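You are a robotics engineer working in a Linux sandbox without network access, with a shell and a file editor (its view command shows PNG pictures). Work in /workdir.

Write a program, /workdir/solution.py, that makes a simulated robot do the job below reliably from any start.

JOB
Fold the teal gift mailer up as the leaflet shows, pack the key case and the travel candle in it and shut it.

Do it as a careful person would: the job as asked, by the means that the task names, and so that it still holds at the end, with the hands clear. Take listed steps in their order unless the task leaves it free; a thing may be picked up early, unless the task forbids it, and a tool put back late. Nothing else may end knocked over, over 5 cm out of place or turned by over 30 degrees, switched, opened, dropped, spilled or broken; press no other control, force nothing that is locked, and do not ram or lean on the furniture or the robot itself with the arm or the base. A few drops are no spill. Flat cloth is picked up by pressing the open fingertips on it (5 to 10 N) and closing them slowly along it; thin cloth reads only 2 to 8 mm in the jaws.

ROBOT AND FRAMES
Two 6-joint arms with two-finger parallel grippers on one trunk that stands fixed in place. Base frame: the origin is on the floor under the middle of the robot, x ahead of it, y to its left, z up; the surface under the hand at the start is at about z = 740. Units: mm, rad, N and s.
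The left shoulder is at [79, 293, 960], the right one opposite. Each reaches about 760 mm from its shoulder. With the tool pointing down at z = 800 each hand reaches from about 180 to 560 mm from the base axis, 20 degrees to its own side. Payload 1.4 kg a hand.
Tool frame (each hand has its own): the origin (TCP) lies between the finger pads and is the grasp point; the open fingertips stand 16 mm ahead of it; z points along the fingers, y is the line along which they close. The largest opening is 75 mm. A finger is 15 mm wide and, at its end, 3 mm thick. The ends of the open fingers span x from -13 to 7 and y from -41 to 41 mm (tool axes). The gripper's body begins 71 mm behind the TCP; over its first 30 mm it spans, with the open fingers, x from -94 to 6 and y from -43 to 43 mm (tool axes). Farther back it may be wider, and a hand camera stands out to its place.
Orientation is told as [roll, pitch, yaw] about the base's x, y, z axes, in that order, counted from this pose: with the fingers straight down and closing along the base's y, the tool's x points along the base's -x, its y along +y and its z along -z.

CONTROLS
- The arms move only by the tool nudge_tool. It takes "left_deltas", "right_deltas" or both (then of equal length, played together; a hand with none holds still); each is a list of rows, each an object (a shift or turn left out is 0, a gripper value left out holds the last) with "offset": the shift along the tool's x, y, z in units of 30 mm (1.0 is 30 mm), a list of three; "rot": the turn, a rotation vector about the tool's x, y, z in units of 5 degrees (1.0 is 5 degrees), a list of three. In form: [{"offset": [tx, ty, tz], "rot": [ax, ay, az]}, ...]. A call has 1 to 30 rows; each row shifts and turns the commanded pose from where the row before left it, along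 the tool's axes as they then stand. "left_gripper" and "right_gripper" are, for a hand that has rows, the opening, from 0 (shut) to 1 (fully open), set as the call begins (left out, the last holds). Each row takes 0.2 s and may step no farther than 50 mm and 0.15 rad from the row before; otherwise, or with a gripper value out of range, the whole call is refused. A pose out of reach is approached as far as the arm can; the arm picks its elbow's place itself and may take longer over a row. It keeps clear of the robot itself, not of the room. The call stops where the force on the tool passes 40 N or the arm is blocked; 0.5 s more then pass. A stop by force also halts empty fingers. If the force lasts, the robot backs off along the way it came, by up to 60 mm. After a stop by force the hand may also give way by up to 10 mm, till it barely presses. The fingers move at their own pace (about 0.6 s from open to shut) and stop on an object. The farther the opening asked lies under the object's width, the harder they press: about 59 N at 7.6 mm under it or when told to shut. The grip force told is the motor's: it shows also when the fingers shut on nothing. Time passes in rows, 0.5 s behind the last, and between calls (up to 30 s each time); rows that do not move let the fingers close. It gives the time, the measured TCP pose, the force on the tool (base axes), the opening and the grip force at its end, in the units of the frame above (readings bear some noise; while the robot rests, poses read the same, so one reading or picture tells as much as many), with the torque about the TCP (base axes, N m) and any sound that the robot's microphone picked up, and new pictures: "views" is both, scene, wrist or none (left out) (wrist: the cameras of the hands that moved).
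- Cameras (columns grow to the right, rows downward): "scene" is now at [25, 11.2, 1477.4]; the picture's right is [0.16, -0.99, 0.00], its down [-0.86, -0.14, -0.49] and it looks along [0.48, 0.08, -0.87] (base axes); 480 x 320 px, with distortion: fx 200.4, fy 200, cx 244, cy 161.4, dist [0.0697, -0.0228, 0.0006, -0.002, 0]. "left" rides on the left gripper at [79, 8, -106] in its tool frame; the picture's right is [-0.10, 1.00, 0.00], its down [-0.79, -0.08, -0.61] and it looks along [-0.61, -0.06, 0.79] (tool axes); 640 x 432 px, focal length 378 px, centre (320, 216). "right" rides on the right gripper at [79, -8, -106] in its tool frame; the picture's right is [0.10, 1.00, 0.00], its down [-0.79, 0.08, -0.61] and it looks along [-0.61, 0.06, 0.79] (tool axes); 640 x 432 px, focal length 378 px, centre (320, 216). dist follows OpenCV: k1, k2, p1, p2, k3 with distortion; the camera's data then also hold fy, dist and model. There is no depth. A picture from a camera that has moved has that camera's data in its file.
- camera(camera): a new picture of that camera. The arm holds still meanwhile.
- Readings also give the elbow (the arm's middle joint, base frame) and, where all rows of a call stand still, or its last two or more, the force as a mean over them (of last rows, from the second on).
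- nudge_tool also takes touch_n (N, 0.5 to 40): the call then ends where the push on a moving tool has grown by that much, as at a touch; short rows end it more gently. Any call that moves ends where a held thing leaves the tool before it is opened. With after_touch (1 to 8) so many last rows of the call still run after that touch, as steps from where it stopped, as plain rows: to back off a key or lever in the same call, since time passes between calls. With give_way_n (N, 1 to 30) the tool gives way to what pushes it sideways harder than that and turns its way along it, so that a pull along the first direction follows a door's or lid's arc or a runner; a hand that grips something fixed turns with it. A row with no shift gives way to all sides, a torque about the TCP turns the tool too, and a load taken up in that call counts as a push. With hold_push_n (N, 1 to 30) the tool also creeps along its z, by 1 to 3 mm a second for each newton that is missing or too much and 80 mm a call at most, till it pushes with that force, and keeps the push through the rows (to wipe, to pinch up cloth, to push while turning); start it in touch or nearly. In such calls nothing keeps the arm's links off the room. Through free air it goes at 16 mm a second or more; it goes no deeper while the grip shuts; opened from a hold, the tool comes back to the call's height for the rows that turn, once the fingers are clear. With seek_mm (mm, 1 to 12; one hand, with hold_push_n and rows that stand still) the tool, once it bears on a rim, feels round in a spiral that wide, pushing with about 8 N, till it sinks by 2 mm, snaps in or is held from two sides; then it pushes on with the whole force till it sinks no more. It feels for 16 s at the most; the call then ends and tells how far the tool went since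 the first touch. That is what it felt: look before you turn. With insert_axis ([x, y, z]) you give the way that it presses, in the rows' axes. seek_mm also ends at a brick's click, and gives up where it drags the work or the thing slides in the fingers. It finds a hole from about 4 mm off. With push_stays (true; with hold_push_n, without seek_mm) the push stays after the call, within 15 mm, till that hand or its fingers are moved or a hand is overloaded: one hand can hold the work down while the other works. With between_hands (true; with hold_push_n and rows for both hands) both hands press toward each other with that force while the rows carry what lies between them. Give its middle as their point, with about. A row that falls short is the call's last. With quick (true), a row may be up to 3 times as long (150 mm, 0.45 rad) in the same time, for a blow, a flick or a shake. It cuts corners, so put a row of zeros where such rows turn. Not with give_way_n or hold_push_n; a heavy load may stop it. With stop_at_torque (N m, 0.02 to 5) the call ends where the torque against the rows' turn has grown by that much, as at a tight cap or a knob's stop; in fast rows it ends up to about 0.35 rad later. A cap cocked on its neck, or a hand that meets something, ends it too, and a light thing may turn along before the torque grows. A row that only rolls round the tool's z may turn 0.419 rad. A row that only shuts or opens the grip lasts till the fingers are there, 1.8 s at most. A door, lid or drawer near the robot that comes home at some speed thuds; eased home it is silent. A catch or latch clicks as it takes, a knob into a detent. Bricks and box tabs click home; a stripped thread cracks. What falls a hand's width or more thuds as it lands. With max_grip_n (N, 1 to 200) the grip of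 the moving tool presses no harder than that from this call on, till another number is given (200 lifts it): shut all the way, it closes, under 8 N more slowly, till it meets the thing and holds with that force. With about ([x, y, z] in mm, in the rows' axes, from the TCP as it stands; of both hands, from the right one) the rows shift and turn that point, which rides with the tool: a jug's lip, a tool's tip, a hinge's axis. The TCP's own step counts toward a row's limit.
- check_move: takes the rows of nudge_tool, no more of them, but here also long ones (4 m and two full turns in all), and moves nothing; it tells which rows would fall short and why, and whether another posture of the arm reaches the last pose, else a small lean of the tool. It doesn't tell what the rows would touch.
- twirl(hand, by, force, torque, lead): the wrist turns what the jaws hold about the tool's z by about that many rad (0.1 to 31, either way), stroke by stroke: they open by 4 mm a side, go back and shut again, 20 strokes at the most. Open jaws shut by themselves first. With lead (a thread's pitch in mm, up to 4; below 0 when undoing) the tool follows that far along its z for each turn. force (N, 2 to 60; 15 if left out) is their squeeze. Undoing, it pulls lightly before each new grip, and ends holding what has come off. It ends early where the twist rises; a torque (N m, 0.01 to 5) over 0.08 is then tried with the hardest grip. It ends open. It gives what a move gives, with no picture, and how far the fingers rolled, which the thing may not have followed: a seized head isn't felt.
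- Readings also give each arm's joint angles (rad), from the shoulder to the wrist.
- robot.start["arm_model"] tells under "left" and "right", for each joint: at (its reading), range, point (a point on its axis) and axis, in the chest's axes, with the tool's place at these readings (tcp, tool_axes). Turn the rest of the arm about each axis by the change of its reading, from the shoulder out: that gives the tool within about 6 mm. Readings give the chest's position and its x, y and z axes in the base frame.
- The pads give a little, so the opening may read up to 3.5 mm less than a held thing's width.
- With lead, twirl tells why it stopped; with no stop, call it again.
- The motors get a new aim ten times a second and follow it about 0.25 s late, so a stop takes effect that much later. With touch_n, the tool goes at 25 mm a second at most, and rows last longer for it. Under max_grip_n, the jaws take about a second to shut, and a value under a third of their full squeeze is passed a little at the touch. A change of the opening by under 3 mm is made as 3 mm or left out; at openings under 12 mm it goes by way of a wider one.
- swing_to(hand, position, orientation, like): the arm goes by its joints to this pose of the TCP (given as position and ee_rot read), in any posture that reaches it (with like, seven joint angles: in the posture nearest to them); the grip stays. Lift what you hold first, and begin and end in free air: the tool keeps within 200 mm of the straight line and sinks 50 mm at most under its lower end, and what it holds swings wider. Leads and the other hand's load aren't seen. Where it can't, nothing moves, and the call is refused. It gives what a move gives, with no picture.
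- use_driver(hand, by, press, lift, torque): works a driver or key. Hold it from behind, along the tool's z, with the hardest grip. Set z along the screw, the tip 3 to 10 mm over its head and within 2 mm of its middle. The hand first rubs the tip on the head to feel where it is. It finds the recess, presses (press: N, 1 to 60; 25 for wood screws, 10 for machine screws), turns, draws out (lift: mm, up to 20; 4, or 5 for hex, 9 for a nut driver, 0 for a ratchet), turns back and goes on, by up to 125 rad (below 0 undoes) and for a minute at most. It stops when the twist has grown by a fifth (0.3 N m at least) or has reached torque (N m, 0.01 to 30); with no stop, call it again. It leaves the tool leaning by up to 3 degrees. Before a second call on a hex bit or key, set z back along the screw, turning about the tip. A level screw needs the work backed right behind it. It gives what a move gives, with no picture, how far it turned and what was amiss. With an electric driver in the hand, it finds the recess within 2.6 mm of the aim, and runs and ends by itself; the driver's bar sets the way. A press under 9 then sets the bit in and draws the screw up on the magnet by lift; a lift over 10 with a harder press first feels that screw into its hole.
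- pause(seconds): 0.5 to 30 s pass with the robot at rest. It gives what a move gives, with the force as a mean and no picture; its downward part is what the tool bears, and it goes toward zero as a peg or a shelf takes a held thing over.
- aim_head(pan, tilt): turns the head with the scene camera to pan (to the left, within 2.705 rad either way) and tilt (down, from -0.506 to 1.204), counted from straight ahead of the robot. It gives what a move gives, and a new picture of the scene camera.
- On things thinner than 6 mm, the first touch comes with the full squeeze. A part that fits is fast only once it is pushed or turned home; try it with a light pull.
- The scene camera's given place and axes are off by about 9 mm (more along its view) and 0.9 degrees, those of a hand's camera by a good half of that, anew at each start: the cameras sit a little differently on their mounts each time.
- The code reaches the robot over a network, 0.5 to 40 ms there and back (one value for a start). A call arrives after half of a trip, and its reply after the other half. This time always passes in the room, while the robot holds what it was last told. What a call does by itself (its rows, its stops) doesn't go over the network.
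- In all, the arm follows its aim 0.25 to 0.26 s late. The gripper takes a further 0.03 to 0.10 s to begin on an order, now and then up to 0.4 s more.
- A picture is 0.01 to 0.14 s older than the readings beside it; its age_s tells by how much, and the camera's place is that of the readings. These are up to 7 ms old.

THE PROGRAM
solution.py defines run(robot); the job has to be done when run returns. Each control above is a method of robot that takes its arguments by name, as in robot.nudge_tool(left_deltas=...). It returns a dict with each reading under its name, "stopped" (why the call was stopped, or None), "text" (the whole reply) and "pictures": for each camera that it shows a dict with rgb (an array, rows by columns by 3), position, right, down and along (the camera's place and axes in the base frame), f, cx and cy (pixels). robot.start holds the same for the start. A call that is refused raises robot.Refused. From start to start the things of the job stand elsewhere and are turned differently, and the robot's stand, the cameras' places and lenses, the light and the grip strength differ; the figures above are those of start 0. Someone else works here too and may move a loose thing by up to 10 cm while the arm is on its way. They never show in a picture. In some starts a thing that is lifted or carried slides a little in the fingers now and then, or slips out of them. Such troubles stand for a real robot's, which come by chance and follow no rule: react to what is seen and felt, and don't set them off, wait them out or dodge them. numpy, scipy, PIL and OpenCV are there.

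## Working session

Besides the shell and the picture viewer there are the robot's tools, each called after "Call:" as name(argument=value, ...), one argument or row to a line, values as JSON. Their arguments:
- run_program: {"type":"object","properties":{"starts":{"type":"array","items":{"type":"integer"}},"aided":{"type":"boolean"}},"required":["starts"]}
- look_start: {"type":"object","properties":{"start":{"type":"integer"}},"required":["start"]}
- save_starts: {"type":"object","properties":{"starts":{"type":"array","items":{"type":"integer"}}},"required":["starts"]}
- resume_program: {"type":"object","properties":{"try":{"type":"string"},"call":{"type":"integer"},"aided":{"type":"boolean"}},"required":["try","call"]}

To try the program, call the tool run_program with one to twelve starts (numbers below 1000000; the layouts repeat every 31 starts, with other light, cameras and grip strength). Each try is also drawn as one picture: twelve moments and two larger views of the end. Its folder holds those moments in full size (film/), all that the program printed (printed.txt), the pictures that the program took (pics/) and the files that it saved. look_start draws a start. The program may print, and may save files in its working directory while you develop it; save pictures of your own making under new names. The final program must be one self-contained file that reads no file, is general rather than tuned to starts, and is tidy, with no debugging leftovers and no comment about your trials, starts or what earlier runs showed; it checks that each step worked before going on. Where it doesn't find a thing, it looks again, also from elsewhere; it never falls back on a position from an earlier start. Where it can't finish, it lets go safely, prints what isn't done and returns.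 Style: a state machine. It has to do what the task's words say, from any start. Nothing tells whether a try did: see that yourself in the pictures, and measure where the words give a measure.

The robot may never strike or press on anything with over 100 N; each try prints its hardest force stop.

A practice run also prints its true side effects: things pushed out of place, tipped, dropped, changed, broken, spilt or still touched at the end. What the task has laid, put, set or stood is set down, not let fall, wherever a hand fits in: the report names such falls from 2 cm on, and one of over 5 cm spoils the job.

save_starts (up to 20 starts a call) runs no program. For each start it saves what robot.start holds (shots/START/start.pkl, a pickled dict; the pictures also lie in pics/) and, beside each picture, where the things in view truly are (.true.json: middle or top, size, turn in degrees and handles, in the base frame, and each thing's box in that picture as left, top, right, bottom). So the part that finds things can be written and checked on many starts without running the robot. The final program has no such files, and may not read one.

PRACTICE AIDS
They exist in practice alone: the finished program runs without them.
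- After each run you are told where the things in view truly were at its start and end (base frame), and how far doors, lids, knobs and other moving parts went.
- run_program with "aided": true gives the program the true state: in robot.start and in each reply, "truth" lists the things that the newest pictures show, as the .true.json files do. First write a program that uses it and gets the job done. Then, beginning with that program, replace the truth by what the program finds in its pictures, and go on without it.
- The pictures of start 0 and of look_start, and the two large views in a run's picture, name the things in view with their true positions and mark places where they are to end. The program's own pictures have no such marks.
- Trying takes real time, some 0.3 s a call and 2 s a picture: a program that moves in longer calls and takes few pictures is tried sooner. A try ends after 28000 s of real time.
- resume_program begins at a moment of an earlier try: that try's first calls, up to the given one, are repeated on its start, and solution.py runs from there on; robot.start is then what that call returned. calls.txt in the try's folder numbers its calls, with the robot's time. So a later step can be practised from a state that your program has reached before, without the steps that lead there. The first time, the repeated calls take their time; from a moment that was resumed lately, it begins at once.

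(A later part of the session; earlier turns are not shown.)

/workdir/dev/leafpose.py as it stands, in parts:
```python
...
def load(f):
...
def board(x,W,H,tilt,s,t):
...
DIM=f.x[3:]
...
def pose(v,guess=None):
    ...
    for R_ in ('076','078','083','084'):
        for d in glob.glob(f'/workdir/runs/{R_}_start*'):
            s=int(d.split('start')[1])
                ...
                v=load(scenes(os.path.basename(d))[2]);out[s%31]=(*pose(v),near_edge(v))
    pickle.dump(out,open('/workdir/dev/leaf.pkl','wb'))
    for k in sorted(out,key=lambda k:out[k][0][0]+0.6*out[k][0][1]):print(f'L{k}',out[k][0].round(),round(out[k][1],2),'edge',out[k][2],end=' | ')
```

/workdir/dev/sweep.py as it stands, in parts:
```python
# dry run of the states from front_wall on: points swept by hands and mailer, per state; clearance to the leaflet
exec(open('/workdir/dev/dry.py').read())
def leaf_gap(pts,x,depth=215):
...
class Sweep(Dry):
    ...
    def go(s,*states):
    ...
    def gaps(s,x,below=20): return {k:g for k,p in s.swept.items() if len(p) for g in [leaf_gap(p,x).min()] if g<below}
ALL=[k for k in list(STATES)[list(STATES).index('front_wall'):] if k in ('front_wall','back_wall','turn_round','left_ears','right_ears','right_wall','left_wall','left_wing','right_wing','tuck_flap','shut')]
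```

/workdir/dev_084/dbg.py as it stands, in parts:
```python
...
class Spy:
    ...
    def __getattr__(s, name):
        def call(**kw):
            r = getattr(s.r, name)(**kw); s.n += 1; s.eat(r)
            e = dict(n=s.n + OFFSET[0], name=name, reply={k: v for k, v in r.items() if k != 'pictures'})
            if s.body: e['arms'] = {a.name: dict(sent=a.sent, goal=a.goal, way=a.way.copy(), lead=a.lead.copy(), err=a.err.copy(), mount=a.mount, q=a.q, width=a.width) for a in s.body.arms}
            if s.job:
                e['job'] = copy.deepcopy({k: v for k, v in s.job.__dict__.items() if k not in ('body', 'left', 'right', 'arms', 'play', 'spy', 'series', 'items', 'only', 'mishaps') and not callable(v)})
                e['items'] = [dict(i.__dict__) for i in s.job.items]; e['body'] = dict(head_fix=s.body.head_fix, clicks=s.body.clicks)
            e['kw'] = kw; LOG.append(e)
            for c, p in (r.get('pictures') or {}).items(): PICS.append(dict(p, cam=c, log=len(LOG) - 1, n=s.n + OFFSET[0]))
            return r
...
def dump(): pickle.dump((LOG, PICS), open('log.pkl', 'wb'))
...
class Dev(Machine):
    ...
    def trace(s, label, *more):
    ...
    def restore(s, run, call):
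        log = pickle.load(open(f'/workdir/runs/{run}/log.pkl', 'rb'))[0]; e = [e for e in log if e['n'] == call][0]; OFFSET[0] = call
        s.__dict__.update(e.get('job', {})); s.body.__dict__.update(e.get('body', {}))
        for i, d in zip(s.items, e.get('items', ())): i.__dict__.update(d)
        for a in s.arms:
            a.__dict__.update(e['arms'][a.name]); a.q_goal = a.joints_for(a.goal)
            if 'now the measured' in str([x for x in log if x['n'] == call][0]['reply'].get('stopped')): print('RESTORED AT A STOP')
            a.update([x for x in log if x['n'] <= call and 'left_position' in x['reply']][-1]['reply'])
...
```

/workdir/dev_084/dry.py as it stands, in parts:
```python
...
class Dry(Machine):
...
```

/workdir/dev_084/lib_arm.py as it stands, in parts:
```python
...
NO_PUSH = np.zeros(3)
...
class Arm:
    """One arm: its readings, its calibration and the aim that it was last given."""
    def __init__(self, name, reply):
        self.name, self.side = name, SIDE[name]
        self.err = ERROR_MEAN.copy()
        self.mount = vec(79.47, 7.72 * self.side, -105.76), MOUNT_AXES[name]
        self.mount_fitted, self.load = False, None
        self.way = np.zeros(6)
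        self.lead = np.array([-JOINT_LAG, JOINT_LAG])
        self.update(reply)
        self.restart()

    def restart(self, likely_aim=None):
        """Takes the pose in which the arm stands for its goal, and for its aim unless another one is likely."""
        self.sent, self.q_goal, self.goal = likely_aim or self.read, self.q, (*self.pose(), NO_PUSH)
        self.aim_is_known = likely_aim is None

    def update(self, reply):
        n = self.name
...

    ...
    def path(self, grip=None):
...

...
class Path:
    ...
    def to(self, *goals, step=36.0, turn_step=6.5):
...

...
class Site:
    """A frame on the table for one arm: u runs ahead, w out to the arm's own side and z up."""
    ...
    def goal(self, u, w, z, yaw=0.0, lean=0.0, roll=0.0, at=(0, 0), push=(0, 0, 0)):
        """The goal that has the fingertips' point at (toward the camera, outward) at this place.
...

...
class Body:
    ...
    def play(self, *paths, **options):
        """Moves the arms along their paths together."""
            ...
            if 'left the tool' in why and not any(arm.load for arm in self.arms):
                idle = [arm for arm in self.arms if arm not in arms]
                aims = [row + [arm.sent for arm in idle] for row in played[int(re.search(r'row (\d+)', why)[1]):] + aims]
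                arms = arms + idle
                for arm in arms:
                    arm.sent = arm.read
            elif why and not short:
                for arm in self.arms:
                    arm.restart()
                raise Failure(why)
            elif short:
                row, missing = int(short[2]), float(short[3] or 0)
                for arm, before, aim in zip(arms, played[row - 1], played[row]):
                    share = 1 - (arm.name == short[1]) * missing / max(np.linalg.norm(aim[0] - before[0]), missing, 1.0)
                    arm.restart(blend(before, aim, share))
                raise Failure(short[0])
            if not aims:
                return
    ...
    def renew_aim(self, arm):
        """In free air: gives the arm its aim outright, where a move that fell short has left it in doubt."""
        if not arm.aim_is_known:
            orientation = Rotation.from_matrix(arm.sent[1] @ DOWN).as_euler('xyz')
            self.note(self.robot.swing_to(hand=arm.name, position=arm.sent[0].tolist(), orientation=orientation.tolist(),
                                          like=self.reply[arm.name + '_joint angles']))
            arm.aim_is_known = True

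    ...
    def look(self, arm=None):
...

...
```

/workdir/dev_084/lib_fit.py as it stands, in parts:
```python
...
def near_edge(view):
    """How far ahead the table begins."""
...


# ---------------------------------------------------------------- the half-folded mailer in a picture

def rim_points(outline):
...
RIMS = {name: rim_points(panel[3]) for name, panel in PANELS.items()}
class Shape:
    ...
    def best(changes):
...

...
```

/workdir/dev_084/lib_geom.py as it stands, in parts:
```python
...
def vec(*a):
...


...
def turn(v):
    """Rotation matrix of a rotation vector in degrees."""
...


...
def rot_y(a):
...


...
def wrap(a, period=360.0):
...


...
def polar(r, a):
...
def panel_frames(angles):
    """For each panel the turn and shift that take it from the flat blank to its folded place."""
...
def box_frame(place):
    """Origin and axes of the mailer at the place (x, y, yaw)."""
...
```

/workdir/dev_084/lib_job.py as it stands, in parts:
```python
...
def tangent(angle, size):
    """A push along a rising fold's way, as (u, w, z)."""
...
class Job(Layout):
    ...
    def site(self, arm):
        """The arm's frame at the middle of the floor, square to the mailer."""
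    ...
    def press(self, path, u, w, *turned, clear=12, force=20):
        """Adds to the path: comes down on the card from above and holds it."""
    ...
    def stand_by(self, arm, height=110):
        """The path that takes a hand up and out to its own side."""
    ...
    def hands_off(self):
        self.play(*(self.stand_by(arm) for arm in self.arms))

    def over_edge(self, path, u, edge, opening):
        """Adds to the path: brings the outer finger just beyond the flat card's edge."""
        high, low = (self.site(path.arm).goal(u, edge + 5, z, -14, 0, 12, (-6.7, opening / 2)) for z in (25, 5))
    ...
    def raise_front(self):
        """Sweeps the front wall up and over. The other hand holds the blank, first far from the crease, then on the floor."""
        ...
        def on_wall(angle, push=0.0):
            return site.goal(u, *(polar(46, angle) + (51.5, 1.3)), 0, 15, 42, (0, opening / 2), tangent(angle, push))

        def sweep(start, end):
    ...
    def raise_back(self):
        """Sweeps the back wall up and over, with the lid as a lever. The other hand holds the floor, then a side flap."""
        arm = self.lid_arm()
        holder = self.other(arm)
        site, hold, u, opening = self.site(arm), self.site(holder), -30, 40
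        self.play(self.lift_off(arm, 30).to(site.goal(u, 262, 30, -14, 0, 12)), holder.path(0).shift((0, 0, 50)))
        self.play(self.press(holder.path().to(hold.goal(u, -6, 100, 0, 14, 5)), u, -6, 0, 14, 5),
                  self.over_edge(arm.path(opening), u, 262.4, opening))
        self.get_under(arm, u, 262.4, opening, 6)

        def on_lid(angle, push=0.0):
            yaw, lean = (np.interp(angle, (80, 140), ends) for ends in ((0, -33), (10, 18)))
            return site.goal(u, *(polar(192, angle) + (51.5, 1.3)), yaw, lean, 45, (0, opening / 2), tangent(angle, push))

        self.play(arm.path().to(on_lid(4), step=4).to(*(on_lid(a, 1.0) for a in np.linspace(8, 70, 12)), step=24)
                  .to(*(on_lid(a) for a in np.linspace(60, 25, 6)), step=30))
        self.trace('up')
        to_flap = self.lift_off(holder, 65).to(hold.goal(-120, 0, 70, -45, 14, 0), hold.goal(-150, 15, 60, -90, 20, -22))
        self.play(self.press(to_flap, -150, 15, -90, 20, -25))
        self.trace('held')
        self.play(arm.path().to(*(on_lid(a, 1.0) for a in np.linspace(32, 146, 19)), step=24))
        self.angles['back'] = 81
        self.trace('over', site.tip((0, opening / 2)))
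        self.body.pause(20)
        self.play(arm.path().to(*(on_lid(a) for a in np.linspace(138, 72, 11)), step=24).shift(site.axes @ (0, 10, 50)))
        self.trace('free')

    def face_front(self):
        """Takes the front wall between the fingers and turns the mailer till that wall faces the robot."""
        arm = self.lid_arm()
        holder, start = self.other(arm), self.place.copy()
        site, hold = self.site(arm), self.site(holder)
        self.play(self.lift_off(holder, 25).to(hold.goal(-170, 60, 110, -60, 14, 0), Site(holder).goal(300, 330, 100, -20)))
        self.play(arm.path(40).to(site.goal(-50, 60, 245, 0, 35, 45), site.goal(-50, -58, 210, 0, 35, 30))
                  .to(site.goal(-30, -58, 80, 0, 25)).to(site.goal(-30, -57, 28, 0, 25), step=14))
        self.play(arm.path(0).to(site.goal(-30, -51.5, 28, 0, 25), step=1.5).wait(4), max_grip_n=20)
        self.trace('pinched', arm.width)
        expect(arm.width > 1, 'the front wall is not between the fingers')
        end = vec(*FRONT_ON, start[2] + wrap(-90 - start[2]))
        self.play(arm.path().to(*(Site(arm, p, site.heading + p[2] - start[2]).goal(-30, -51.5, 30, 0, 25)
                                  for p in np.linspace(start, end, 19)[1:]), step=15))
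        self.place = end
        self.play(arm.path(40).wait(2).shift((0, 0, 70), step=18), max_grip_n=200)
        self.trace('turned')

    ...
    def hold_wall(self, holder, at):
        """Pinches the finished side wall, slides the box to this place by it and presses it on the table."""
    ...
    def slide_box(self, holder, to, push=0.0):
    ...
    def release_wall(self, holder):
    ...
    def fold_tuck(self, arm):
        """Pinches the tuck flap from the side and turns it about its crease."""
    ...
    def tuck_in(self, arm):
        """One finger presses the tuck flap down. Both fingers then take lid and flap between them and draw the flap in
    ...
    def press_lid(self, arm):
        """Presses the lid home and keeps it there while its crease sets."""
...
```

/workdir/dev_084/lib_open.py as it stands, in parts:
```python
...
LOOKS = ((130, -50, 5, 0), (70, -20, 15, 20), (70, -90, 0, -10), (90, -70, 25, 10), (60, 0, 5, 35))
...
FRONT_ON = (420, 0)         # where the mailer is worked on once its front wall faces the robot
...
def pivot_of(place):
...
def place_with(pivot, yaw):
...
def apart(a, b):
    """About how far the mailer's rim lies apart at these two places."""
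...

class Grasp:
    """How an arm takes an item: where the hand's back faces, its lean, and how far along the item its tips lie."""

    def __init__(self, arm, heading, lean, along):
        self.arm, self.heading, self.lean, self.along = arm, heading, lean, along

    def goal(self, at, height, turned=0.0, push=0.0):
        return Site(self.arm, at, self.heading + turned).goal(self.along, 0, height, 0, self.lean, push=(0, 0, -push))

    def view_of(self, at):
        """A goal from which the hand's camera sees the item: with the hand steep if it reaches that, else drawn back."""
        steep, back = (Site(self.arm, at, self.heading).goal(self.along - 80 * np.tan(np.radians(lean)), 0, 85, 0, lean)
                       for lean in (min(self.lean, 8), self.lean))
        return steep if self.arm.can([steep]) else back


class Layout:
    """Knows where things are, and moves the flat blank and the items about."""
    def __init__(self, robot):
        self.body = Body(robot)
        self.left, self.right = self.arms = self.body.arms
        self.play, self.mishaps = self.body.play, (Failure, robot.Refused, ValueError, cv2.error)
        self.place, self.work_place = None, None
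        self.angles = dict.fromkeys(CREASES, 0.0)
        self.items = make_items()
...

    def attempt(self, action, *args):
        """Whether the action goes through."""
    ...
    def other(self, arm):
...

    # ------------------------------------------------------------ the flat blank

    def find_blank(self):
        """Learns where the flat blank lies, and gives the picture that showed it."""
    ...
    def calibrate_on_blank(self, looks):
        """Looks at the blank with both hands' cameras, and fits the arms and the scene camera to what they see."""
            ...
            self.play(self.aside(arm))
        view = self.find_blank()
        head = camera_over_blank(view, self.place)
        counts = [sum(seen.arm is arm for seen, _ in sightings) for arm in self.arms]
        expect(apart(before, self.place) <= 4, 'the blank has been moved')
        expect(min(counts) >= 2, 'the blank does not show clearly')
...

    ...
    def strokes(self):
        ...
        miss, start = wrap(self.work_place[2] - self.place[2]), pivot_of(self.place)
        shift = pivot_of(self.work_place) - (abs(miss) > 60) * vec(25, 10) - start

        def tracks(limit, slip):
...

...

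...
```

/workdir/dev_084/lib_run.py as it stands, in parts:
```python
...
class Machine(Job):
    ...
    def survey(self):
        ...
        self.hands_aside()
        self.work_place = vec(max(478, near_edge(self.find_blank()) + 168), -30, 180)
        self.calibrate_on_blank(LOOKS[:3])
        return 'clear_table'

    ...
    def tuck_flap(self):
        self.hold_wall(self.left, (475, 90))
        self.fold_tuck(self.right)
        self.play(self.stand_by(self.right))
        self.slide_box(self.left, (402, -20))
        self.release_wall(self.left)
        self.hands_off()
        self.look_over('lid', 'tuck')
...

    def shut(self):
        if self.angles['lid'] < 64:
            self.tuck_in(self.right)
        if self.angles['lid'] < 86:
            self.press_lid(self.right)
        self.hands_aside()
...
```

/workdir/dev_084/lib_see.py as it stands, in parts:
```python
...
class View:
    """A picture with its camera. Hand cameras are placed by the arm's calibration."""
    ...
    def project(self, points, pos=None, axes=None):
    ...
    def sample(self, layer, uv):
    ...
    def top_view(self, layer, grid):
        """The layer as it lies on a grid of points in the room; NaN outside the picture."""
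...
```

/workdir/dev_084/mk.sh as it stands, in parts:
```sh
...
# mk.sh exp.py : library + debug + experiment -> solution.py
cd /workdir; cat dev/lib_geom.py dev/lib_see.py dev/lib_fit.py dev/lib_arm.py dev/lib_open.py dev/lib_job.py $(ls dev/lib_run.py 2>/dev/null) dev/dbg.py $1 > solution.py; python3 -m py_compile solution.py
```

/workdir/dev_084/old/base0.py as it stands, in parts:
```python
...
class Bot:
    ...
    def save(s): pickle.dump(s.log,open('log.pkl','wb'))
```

View /workdir/v/a.png

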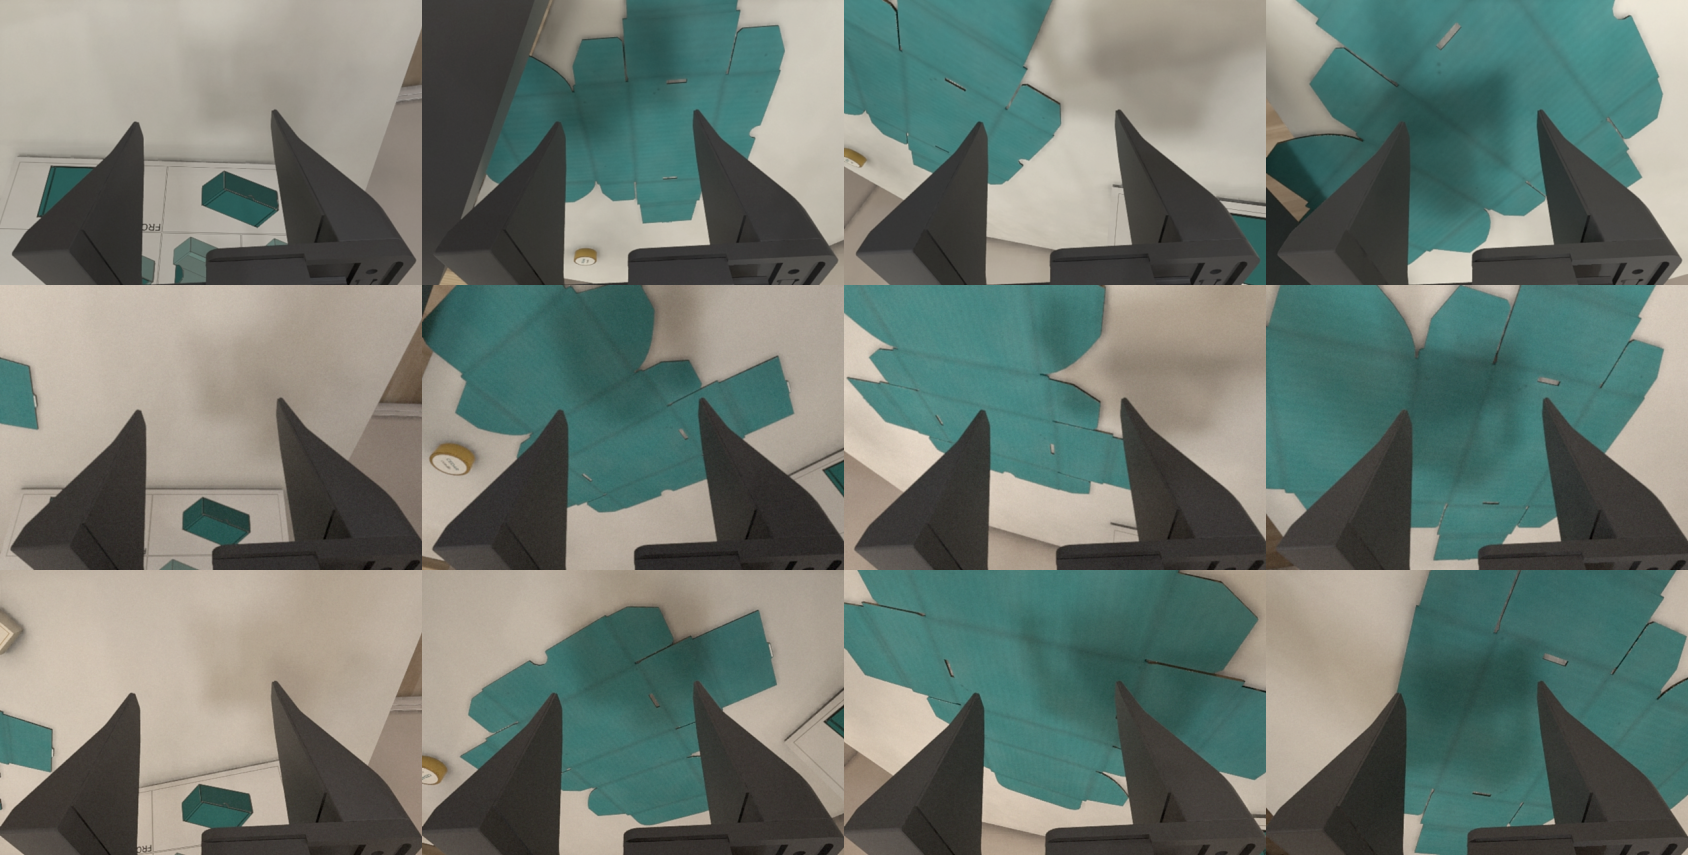

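```bash
cd /workdir; cat > /tmp/m1.py <<'E'
__name__='x'
exec(open('/workdir/dev/leafpose.py').read())
LF=pickle.load(open('/workdir/dev/leaf.pkl','rb'))
print(DIM)
V={}
for R_ in ('076','078','083','085'):
  for d in sorted(glob.glob(f'/workdir/runs/{R_}_start*')):
    s=int(d.split('start')[1])
    if s%31 in V: continue
    L,P=pickle.load(open(d+'/log.pkl','rb'))
    fix=[e['body']['head_fix'] for e in L if 'body' in e and e['body']['head_fix'][0].any()][0]
    err=[e['arms']['left'] for e in L if 'body' in e and e['body']['head_fix'][0].any()][0]
    p=[p for p in P if p['cam']=='scene' and p['n']>5][0]
    hand=[(p_,L[p_['log']-1]['reply'],L[p_['log']]['arms']['left']) for p_ in P if p_['cam']=='left' and p_['n']<16]
    V[s%31]=dict(pic=p,fix=fix,hand=hand,err=err['err'],mount=err['mount'],run=os.path.basename(d))
pickle.dump(V,open('/workdir/dev/leafviews.pkl','wb'));print(len(V))
acc=[]
for k,e in V.items():
    v=View(e['pic']);v.pos,v.axes=v.pos+v.axes@e['fix'][0],v.axes@e['fix'][1]
    x,q=pose(v,LF[k][0]);e['x']=x
    s,t=np.meshgrid(np.arange(430,-20,-1.0)/DIM[0],np.arange(320,-20,-1.0)/DIM[1])
    g=board(x,*DIM,s,t);acc.append(np.dstack([v.top_view(v.image,g),v.top_view(v.hue,g)]))
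pickle.dump(V,open('/workdir/dev/leafviews.pkl','wb'))
m=np.nanmedian(acc,0);np.save('/tmp/leafmean.npy',m)
im=np.hstack([np.clip(m[...,2::-1]*220,0,255),np.repeat(np.clip(m[...,3:]*300,0,255),3,2)]).astype('u1');cv2.imwrite('/workdir/v/a.png',cv2.resize(im,None,fx=1.6,fy=1.6))
n,lab,st,c=cv2.connectedComponentsWithStats((m[...,3]>0.17).astype('u1'))
for i in range(1,n):
    if st[i,4]>100:print('s %.0f t %.0f'%(430-c[i,0],320-c[i,1]),st[i,2:],m[...,3][lab==i].mean().round(2))
E
python3 /tmp/m1.py 2>&1 | grep -v Warn
```

```text
[413.6 304.7  31.2]
31
s 60 t 226 [  55   63 2445] 0.22
s 256 t 228 [  71   56 1714] 0.27
s 155 t 228 [  70   56 1571] 0.21
s 354 t 225 [  81   46 2589] 0.48
s 256 t 146 [  58   67 2820] 0.25
s 360 t 143 [  53   59 2009] 0.21
s 159 t 146 [  81   56 3177] 0.41
s 309 t 60 [ 101   70 4780] 0.52
s 110 t 53 [ 115   69 7607] 0.6
```

View /workdir/v/a.png

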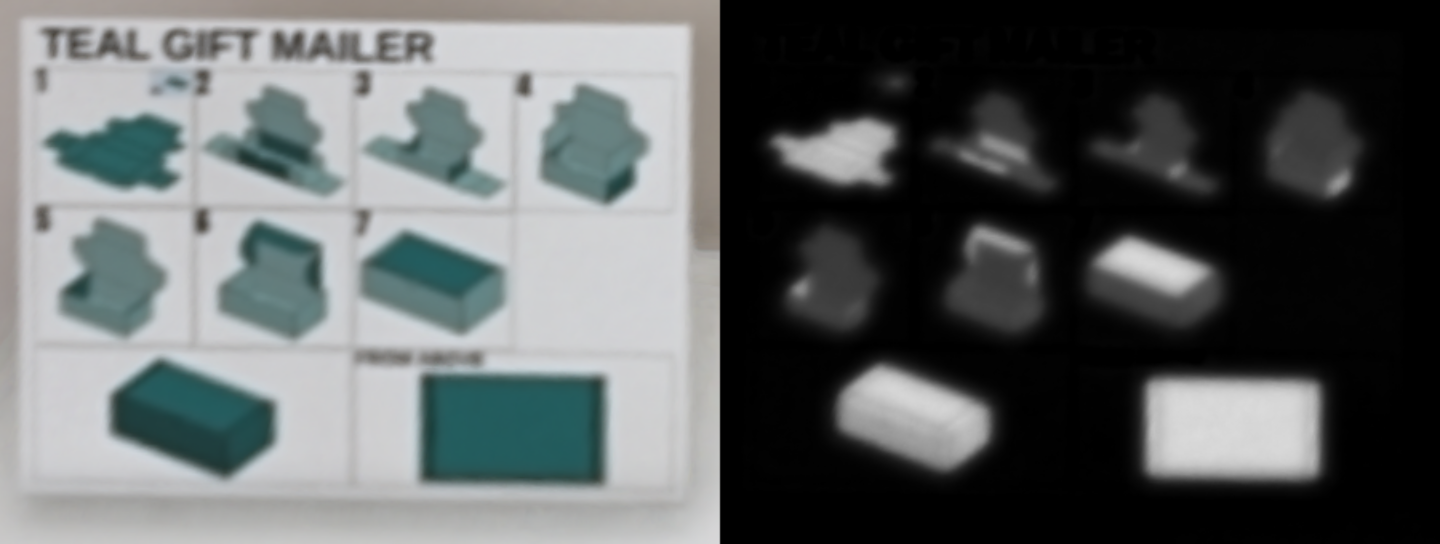

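```bash
cd /workdir; python3 - <<'E'
s=open('dev/lib_fit.py').read()
new='''# ---------------------------------------------------------------- the leaflet in a picture
# Its frame: origin at the right end of its lower edge, x away from the reader, y along that edge.

LEAFLET_FOOT = vec(215, 414)
LEAFLET_LEAN = 31
LEAFLET_DRAWINGS = vec((354, 225, 36, 22), (256, 228, 28, 24), (155, 228, 28, 24), (60, 226, 28, 30), (360, 143, 26, 29),
                       (256, 146, 29, 32), (159, 146, 39, 27), (309, 60, 48, 32), (110, 53, 62, 38))   # middles, half sizes


def find_leaflet(view):
    """The (x, y, yaw) of the standing leaflet, from its teal drawings, or None."""
    spots = np.mgrid[8:410:12.0, 8:275:12.0].reshape(2, -1).T
    drawn = np.linalg.norm((spots[:, None] - LEAFLET_DRAWINGS[:, :2]) / LEAFLET_DRAWINGS[:, 2:], axis=-1).min(1) < 1
    points = np.c_[np.zeros(len(spots)), spots] @ rot_y(LEAFLET_LEAN).T
    teal = cv2.GaussianBlur(np.clip(view.hue / 0.25, 0, 1), (0, 0), 1.2)

    def match(place):
        origin, axes = box_frame(place)
        seen = np.nan_to_num(view.sample(teal, view.project(points @ axes.T + origin)))
        return seen[drawn].mean() - seen[~drawn].mean()

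    place = max(np.mgrid[400:900:30.0, -200:400:20.0, -30:31:15.0].reshape(3, -1).T, key=match)
    for size in np.repeat((16, 8, 4, 2), 4):
        place = max(place + size * (np.indices((3, 3, 3)).reshape(3, -1).T - 1) * (1, 1, 0.3), key=match)
    return place if match(place) > 0.4 else None


'''
mark='# ---------------------------------------------------------------- the half-folded mailer in a picture\n'
s=s.replace(mark,new+mark);open('dev/lib_fit.py','w').write(s)
E
cat > /tmp/m2.py <<'E'
exec(open('/workdir/dev/dry.py').read())
import time,json
V=pickle.load(open('/workdir/dev/leafviews.pkl','rb'));T=[];out={}
for k in sorted(V,key=lambda k:V[k]['x'][0]+0.6*V[k]['x'][1]):
    e=V[k];v=View(e['pic']);v.pos,v.axes=v.pos+v.axes@e['fix'][0],v.axes@e['fix'][1]
    t=time.time();x=find_leaflet(v);t=time.time()-t;out[k]=x,near_edge(v)
    print(f'L{k}',x,None if x is None else (x-e['x']).round(),end=' | ')
    if k in(8,1,4,19,10,30):
        row=[]
        for p,r,a in (e['hand'][0],e['hand'][2]):
            arm=Arm('left',r);arm.err,arm.mount,arm.way=e['err'],e['mount'],a['way'];h=View(p,arm);im=(255*(p['rgb'][...,::-1]/255.)**0.8).astype('u1').copy()
            o,A=box_frame(x);P=np.array([(100,0,0),(0,0,0),(0,414,0),(100,414,0)])@A.T+o;Q=np.array([(0,0,0),(0,0,100)])@rot_y(31).T@A.T+o
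            for poly in(P,Q):cv2.polylines(im,[np.round(h.project(poly)).astype('i4')],False,(0,0,255),1)
            im=im[150:];cv2.putText(im,f'L{k}',(3,14),0,0.5,(0,0,255),1);row.append(im)
        T.append(np.vstack(row))
print(t);pickle.dump(out,open('/workdir/dev/leaf2.pkl','wb'))
cv2.imwrite('/workdir/v/a.png',np.vstack([np.hstack(T[:3]),np.hstack(T[3:])]))
E
python3 /tmp/m2.py
cat > /tmp/m3.py <<'E'
exec(open('/workdir/dev/dry.py').read())
for y in(-30,-100):
    print('=== y',y);j=Dry((478,y,180));j.raise_front();j.hands_off();j.raise_back();j.hands_off()
E
python3 /tmp/m3.py
```

```text
L8 [482.   48.   -9.6] [ 0.  1. -0.] | L1 [630.   42.    1.8] [-1.  1. -1.] | L19 [642.  44.   9.] [ 2. -1.  0.] | L30 [592.  138.    1.8] [ 2. -1.  0.] | L4 [676.   8.  15.] [-1.  0. -0.] | L10 [710.  -46.   16.8] [ 1. -0. -0.] | L11 [632. 100.   6.] [ 3. -1.  0.] | L2 [596.  168.    1.8] [ 0.  1. -0.] | L20 [700.    0.   18.6] [ 1.  0. -0.] | L27 [604.  172.  -19.2] [-0. -1. -0.] | L29 [682.   66.   19.2] [ 0.  0. -0.] | L5 [680.   80.   -1.2] [-0.  1. -0.] | L21 [730.   10.   11.4] [ 1.  0. -0.] | L6 [702.   86.   13.8] [ 5. -0.  1.] | L23 [776.  -34.   16.2] [ 1. -1.  0.] | L28 [744.   22.   16.2] [ 0. -0. -0.] | L13 [710.  86.   6.] [ 3. -0.  0.] | L9 [668.  158.    2.4] [ 1.  1. -0.] | L26 [702. 106.   0.] [3. 1. 0.] | L17 [650.  196.   -1.2] [-0.  1. -0.] | L18 [650. 210.   0.] [3. 0. 0.] | L0 [686.  156.   13.2] [1. 0. 0.] | L3 [744.  82.   0.] [ 3. -0.  0.] | L12 [738.  102.    1.8] [ 3. -0.  0.] | L16 [706.  158.    0.6] [ 2.  1. -0.] | L22 [788.   28.    5.4] [-0.  1. -1.] | L15 [704.  172.   -7.8] [ 1.  0. -0.] | L7 [702.  182.   -5.4] [ 1.  0. -0.] | L14 [738. 170.  -6.] [2. 0. 0.] | L25 [748.  218.    8.4] [ 0.  0. -0.] | L24 [828.  152.   21.6] [3. 0. 0.] | 0.409914493560791
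=== y -30
   n=13 R | L
   n=38 L
-- under 12
   n=18 R | L | HANDS 50@11 wr 285
-- held 16
   n=13 L | HANDS 22@8 wr 249
-- half 19
   n=13 R | HANDS 48@0 wr 279
   n=15 L | HANDS 25@14 wr 243
-- over 26
   n=10 L fr:fing -3@0 | HANDS 25@0 wr 247
-- free 48
   n=12 L | R | HANDS 70@0 wr 323
   n=8 R | L
   n=16 L | R
   n=38 R
-- under 65
   n=22 R | HANDS 50@14 wr 282
-- up 70
   n=33 L
-- held 78
   n=19 R | HANDS 49@18 wr 266
-- over 82
   n=14 R tu:tip -4@9 | HANDS 50@0 wr 270
-- free 105
   n=20 L | R | HANDS 63@3 wr 330
=== y -100
   n=12 R | L
   n=38 L
-- under 12
   n=18 R | L | HANDS 50@11 wr 285
-- held 16
   n=13 L | HANDS 22@8 wr 249
-- half 19
   n=13 R | HANDS 48@0 wr 279
   n=15 L | HANDS 25@14 wr 243
-- over 25
   n=10 L fr:fing -3@0 | HANDS 25@0 wr 247
-- free 48
   n=12 L | R | HANDS 70@0 wr 323
   n=8 R | L
   n=16 L JOINT3 -0.20@6 | R
   n=38 R
-- under 65
   n=22 R | HANDS 50@14 wr 282
-- up 70
   n=33 L JOINT3 -0.20@6
-- held 78
   n=19 R | HANDS 49@18 wr 266
-- over 82
   n=14 R tu:tip -4@9 | HANDS 50@0 wr 270
-- free 105
   n=20 L | R | HANDS 63@3 wr 330
```

View /workdir/v/a.png

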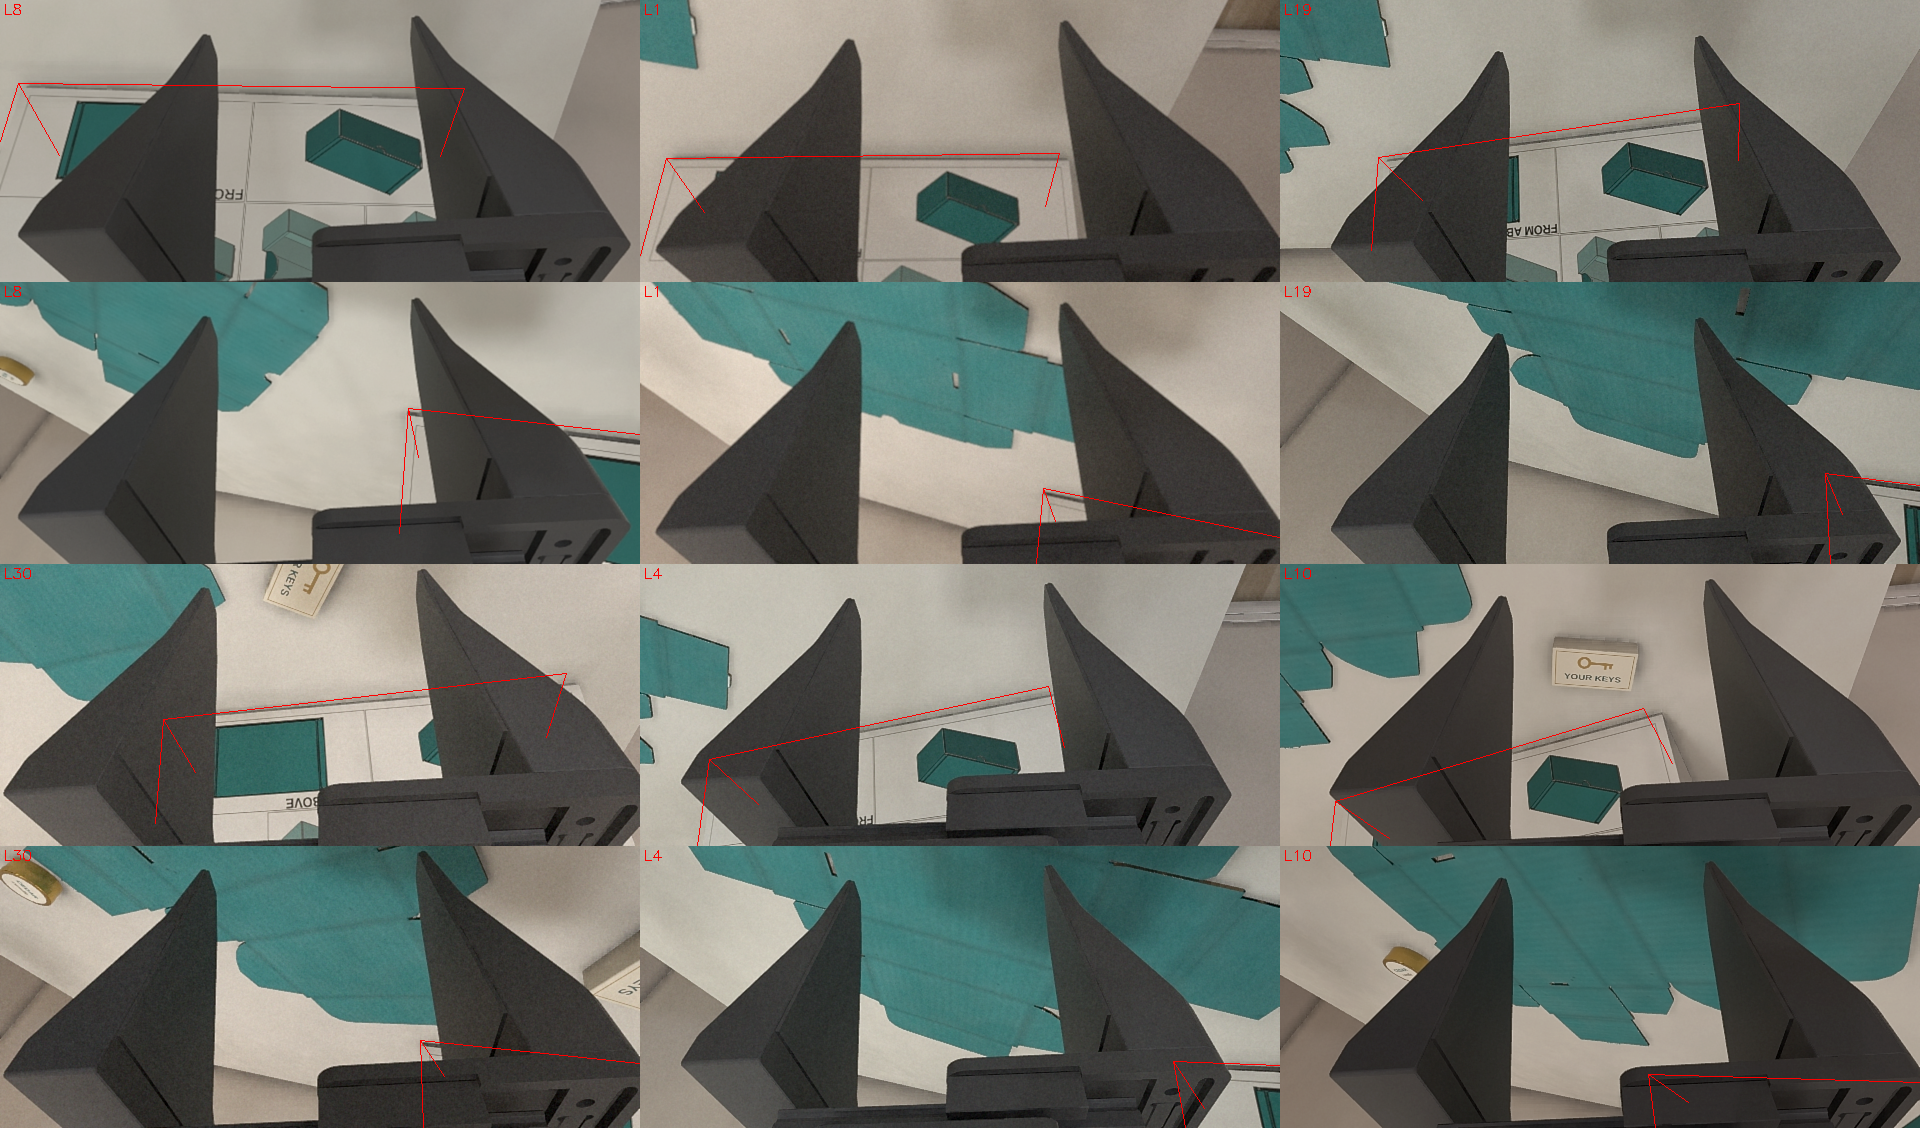

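```bash
cd /workdir; python3 - <<'E'
def sub(f,a,b,n=1):
    s=open('dev/'+f).read();assert s.count(a)==n,(f,a,s.count(a));open('dev/'+f,'w').write(s.replace(a,b))
# aim resync after every stop
sub('lib_arm.py','''        self.update(reply)
        self.restart()

    def restart(self, likely_aim=None):
        """Takes the pose in which the arm stands for its goal, and for its aim unless another one is likely."""
        self.sent, self.q_goal, self.goal = likely_aim or self.read, self.q, (*self.pose(), NO_PUSH)
        self.aim_is_known = likely_aim is None
''','''        self.update(reply)
        self.restart(self.read)
        self.aim_is_known = True

    def restart(self, likely_aim):
        """Takes the pose in which the arm stands for its goal."""
        self.sent, self.q_goal, self.goal = likely_aim, self.q, (*self.pose(), NO_PUSH)
        self.aim_is_known = False
''')
sub('lib_arm.py','                    arm.restart()\n','                    arm.restart(arm.read)\n')
sub('lib_arm.py','where a move that fell short has left it in doubt','where a move that ended early has left it in doubt')
sub('lib_job.py','''        self.play(*(self.stand_by(arm) for arm in self.arms))
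''','''        self.play(*(self.stand_by(arm) for arm in self.arms))
        for arm in self.arms:
            self.attempt(self.body.renew_aim, arm)
''')
sub('lib_job.py','''            return site.goal(u, *(polar(46, angle) + (51.5, 1.3)), 0, 15, 42, (0, opening / 2), tangent(angle, push))
''','''            w, z = polar(np.interp(angle, (60, 100), (46, 43)), angle) + (51.5, 1.3)
            return site.goal(u, w, z, 0, 15, 42, (0, opening / 2), tangent(angle, push))
''')
# leaflet
sub('lib_open.py','''        self.place, self.work_place = None, None
''','''        self.place = self.leaflet = self.work_place = self.turning_way = None
''')
sub('lib_open.py','''    # ------------------------------------------------------------ the flat blank

''','''    # ------------------------------------------------------------ keeping off the leaflet

    def clearest(self, ways, margin, **angles):
        """The first of these lists of places along which the mailer keeps this far off the leaflet, or else the best."""
        if self.leaflet is None:
            return ways[0]
        frames, (corner, axes) = panel_frames({**self.angles, **angles}), box_frame(self.leaflet)
        rim = np.concatenate([RIMS[name][0][::4] @ R.T + t for name, (R, t) in frames.items()])

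        def gap(place):
            origin, turned = box_frame(place)
            points = ((rim @ turned.T + origin - corner) @ axes)[:, :2]
            return np.linalg.norm(points - np.clip(points, 0, LEAFLET_FOOT), axis=1).min()

        return max(ways, key=lambda way: min(margin, *map(gap, way)))

    def plan(self, view):
        """Chooses where the blank gets its front and back walls, and along which way it is then turned to the robot."""
        self.leaflet, ahead = find_leaflet(view), max(478, near_edge(view) + 168)
        (start,), end = self.clearest([[vec(ahead, y, 180)] for y in range(-30, -101, -10)], 20), vec(*FRONT_ON, 270)
        stops = [[]] + [[vec(end[0], y, 180), vec(end[0], y, 270)] for y in range(int(start[1]), -221, -15)]
        self.work_place = start
        self.turning_way = self.clearest([way_through(start, *between, end) for between in stops], 20, front=80, back=75)
        self.trace('plan', self.leaflet, start, self.turning_way[len(self.turning_way) // 2])

    def next_pivot(self):
        """Where the blank's pivot is to go: to the work place, but first to where there is room to turn."""
        miss, start, end = wrap(self.work_place[2] - self.place[2]), pivot_of(self.place), pivot_of(self.work_place)
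        if abs(miss) < 8:
            return end
        offsets = sorted(np.mgrid[0:31:15, 0:101:20].reshape(2, -1).T, key=np.linalg.norm)
        stops = [end - (abs(miss) > 60) * vec(25, 10) - offset for offset in offsets]
        ways = [way_through(vec(*start, 0), vec(*stop, 0), vec(*stop, miss))[1:] for stop in stops]
        return pivot_of(self.clearest([[place_with(p[:2], self.place[2] + p[2]) for p in way] for way in ways], 20)[-1])

    # ------------------------------------------------------------ the flat blank

''')
sub('lib_open.py','''class Grasp:
''','''def way_through(*places):
    """Places close together, on straight lines from each of these to the next."""
    return [places[0]] + [place for a, b in zip(places, places[1:]) for place in np.linspace(a, b, int(apart(a, b) / 16) + 2)[1:]]


class Grasp:
''')
sub('lib_open.py','''        shift = pivot_of(self.work_place) - (abs(miss) > 60) * vec(25, 10) - start
''','''        shift = self.next_pivot() - start
''')
sub('lib_open.py','''        needed = (np.linalg.norm(grid - pivot_of(self.work_place) + (12, 5), axis=-1) < 255) \\
            | (np.linalg.norm(grid - FRONT_ON, axis=-1) < 235)
        step = grid[0, 1, 0] - grid[0, 0, 0]
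        needed = needed.astype(np.uint8)
        for shift in np.linspace((0, 0), pivot_of(self.work_place) - pivot_of(self.place), 8):
''','''        pivot, step = self.first_pivot, grid[0, 1, 0] - grid[0, 0, 0]
        circles = [(pivot, 245), (pivot_of(self.work_place), 245)] + [(place[:2], 235) for place in self.turning_way]
        needed = np.any([np.linalg.norm(grid - centre, axis=-1) < radius for centre, radius in circles], 0).astype(np.uint8)
        for shift in np.linspace((0, 0), pivot - pivot_of(self.place), 8):
''')
sub('lib_open.py','self.leaflet = self.work_place = self.turning_way = None','self.leaflet = self.work_place = self.turning_way = self.first_pivot = None')
sub('lib_open.py','''front=80, back=75)
''','''front=80, back=75)
        self.first_pivot = self.next_pivot()
''')
sub('lib_run.py','''        self.work_place = vec(max(478, near_edge(self.find_blank()) + 168), -30, 180)
        self.calibrate_on_blank(LOOKS[:3])
''','''        self.find_blank()
        self.calibrate_on_blank(LOOKS[:3])
        self.plan(self.body.look())
''')
sub('lib_job.py','''        end = vec(*FRONT_ON, start[2] + wrap(-90 - start[2]))
        self.play(arm.path().to(*(Site(arm, p, site.heading + p[2] - start[2]).goal(-30, -51.5, 30, 0, 25)
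                                  for p in np.linspace(start, end, 19)[1:]), step=15))
        self.place = end
''','''        way = self.turning_way[np.argmin([apart(self.place, place) for place in self.turning_way]):]
        self.play(arm.path().to(*(Site(arm, place, place[2] - 180).goal(-30, -51.5, 30, 0, 25) for place in way), step=15))
        self.place = vec(*FRONT_ON, -90)
''')
sub('lib_job.py','''        holder, start = self.other(arm), self.place.copy()
''','''        holder = self.other(arm)
''')
sub('lib_job.py','''        self.play(self.press(holder.path().to(hold.goal(u, -6, 100, 0, 14, 5)), u, -6, 0, 14, 5),
''','''        self.play(self.press(holder.path().to(hold.goal(u, -6, 90, 0, 26, 5)), u, -6, 0, 26, 5),
''')
# mirrored roles for the lid
sub('lib_run.py','''        self.hold_wall(self.left, (475, 90))
        self.fold_tuck(self.right)
        self.play(self.stand_by(self.right))
        self.slide_box(self.left, (402, -20))
        self.release_wall(self.left)
''','''        self.hold_wall(self.right, (475, -90))
        self.fold_tuck(self.left)
        self.play(self.stand_by(self.left))
        self.slide_box(self.right, (402, 20))
        self.release_wall(self.right)
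''')
sub('lib_run.py','self.tuck_in(self.right)','self.tuck_in(self.left)')
sub('lib_run.py','self.press_lid(self.right)','self.press_lid(self.left)')
E
cat > /tmp/m4.py <<'E'
exec(open('/workdir/dev/sweep.py').read())
LF=pickle.load(open('/workdir/dev/leaf2.pkl','rb'));import json
def planned(k):
    x,edge=LF[k];t=json.load(open(f'/workdir/shots/{k}/pics/000_scene.true.json'))['things'];t=[a for a in t if a['name']=='teal gift mailer'][0]
    j=Sweep((*t['centre'][:2],t['yaw']));g=Layout.plan.__globals__;g['find_leaflet']=lambda v:x;g['near_edge']=lambda v:edge;j.plan(None);return j
if __name__=='__main__':
  for k in sorted(LF,key=lambda k:LF[k][0][0]+0.6*LF[k][0][1]):
    j=planned(k);w=np.array(j.turning_way);txt=f'L{k} {LF[k][0].round()} from {j.place} pivot {j.first_pivot} work {j.work_place[:2]} turn y {w[:,1].min():.0f} n {len(w)} mid {w[np.abs(w[:,2]-225).argmin(),:2]}'
    if len(sys.argv)>1 and str(k) in sys.argv[1:]:
        j.place=j.work_place.copy();j.go(*ALL);txt+='\n    '+' '.join(f'{a}/{b}:{v:.0f}' for (a,b),v in j.gaps(LF[k][0]).items())+'\n    '+' '.join(f'{a}/{b}:{v[0]:.2f},{v[1]:.0f}' for (a,b),v in j.worst.items() if v[0]<0.15 or v[1]<220)
    print(txt)
E
time python3 /tmp/m4.py 8 1 10 4 14
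```

```text
L8 [482.  48. -10.] from [ 348. -123.  126.] pivot [ 478. -180.] work [ 478. -100.] turn y -100 n 23 mid [449. -50.]
    front_wall/l:-1 turn_round/box:10 left_ears/box:10 left_ears/l:-32 right_ears/box:10 right_wall/box:10 left_wall/box:10 left_wing/box:10 right_wing/box:10 tuck_flap/box:10 tuck_flap/l:-24
    right_wall/r:0.62,208 left_wall/r:0.14,255 left_wall/l:0.14,262 left_wing/r:0.28,203 right_wing/l:0.58,203 tuck_flap/r:0.56,214 tuck_flap/l:0.14,347 shut/l:0.10,231 shut/r:0.14,344
L1 [630.  42.   2.] from [414. -82.  76.] pivot [ 453. -110.] work [478. -40.] turn y -70 n 26 mid [420. -70.]
    front_wall/box:18
    right_wall/r:0.62,208 left_wall/r:0.14,255 left_wall/l:0.14,262 left_wing/r:0.28,203 right_wing/l:0.58,203 tuck_flap/r:0.56,214 tuck_flap/l:0.14,347 shut/l:0.10,231 shut/r:0.14,344
L19 [642.  44.   9.] from [ 397.  -67. -107.] pivot [ 438. -120.] work [478. -30.] turn y -30 n 22 mid [420. -30.]
L30 [592. 138.   2.] from [298.  89. -82.] pivot [ 453. -100.] work [478. -30.] turn y -30 n 22 mid [420. -30.]
L4 [676.   8.  15.] from [ 466. -114. -114.] pivot [ 453. -130.] work [478. -60.] turn y -60 n 24 mid [420. -60.]
    
    right_wall/r:0.62,208 left_wall/r:0.14,255 left_wall/l:0.14,262 left_wing/r:0.28,203 right_wing/l:0.58,203 tuck_flap/r:0.56,214 tuck_flap/l:0.14,347 shut/l:0.10,231 shut/r:0.14,344
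L10 [710. -46.  17.] from [403. -59.   1.] pivot [ 453. -160.] work [478. -90.] turn y -90 n 22 mid [450.4 -47.1]
    front_wall/box:20 back_wall/box:20 turn_round/box:20
    right_wall/r:0.62,208 left_wall/r:0.14,255 left_wall/l:0.14,262 left_wing/r:0.28,203 right_wing/l:0.58,203 tuck_flap/r:0.56,214 tuck_flap/l:0.14,347 shut/l:0.10,231 shut/r:0.14,344
L11 [632. 100.   6.] from [430. -62. -91.] pivot [ 453. -100.] work [478. -30.] turn y -30 n 22 mid [420. -30.]
L2 [596. 168.   2.] from [ 344.   55. -110.] pivot [ 453. -100.] work [478. -30.] turn y -30 n 20 mid [447.5 -14.2]
L20 [700.   0.  19.] from [ 420. -180.  -25.] pivot [ 453. -140.] work [478. -70.] turn y -70 n 21 mid [449. -35.]
L27 [604. 172. -19.] from [418.  71.  44.] pivot [ 423. -200.] work [478. -30.] turn y -30 n 20 mid [447.5 -14.2]
L29 [682.  66.  19.] from [440.   5.   9.] pivot [ 453. -100.] work [478. -30.] turn y -30 n 22 mid [420. -30.]
L5 [680.  80.  -1.] from [488. -92.  20.] pivot [ 453. -100.] work [478. -30.] turn y -30 n 20 mid [447.5 -14.2]
L21 [730.  10.  11.] from [ 431. -227.   85.] pivot [ 453. -100.] work [478. -30.] turn y -30 n 20 mid [447.5 -14.2]
L6 [702.  86.  14.] from [ 460.  110. -117.] pivot [ 423. -100.] work [478. -30.] turn y -30 n 20 mid [447.5 -14.2]
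L23 [776. -34.  16.] from [513. -48.  49.] pivot [ 453. -100.] work [478. -30.] turn y -30 n 20 mid [447.5 -14.2]
L28 [744.  22.  16.] from [408. -56. -57.] pivot [ 453. -100.] work [478. -30.] turn y -30 n 20 mid [447.5 -14.2]
L13 [710.  86.   6.] from [ 466.  -43. -128.] pivot [478. -90.] work [478. -30.] turn y -30 n 20 mid [447.5 -14.2]
L9 [668. 158.   2.] from [386. -30.  12.] pivot [ 453. -100.] work [478. -30.] turn y -30 n 20 mid [447.5 -14.2]
L26 [702. 106.   0.] from [ 465.   -1. -113.] pivot [ 453. -100.] work [478. -30.] turn y -30 n 20 mid [447.5 -14.2]
L17 [650. 196.  -1.] from [502.  33.  62.] pivot [ 423. -100.] work [478. -30.] turn y -30 n 20 mid [447.5 -14.2]
L18 [650. 210.   0.] from [ 317.  106. -118.] pivot [ 453. -100.] work [478. -30.] turn y -30 n 20 mid [447.5 -14.2]
L0 [686. 156.  13.] from [477.  52. 150.] pivot [478. -90.] work [478. -30.] turn y -30 n 20 mid [447.5 -14.2]
L3 [744.  82.   0.] from [376. -16. -82.] pivot [ 453. -100.] work [478. -30.] turn y -30 n 20 mid [447.5 -14.2]
L12 [738. 102.   2.] from [438. -76. 140.] pivot [478. -90.] work [478. -30.] turn y -30 n 20 mid [447.5 -14.2]
L16 [706. 158.   1.] from [ 434.   64. -118.] pivot [ 453. -100.] work [478. -30.] turn y -30 n 20 mid [447.5 -14.2]
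L22 [788.  28.   5.] from [ 536. -111.  125.] pivot [478. -90.] work [478. -30.] turn y -30 n 20 mid [447.5 -14.2]
L15 [704. 172.  -8.] from [504.  80.   3.] pivot [ 453. -100.] work [478. -30.] turn y -30 n 20 mid [447.5 -14.2]
L7 [702. 182.  -5.] from [544.  -1. 107.] pivot [ 453. -100.] work [478. -30.] turn y -30 n 20 mid [447.5 -14.2]
L14 [738. 170.  -6.] from [ 461.  108. -147.] pivot [478. -90.] work [478. -30.] turn y -30 n 20 mid [447.5 -14.2]
    
    right_wall/r:0.62,208 left_wall/r:0.14,255 left_wall/l:0.14,262 left_wing/r:0.28,203 right_wing/l:0.58,203 tuck_flap/r:0.56,214 tuck_flap/l:0.14,347 shut/l:0.10,231 shut/r:0.14,344
L25 [748. 218.   8.] from [ 412.   60. -114.] pivot [ 453. -100.] work [478. -30.] turn y -30 n 20 mid [447.5 -14.2]
L24 [828. 152.  22.] from [471.  25.  54.] pivot [ 453. -100.] work [478. -30.] turn y -30 n 20 mid [447.5 -14.2]
real	0m16.913s
user	0m14.980s
sys	0m0.178s
```

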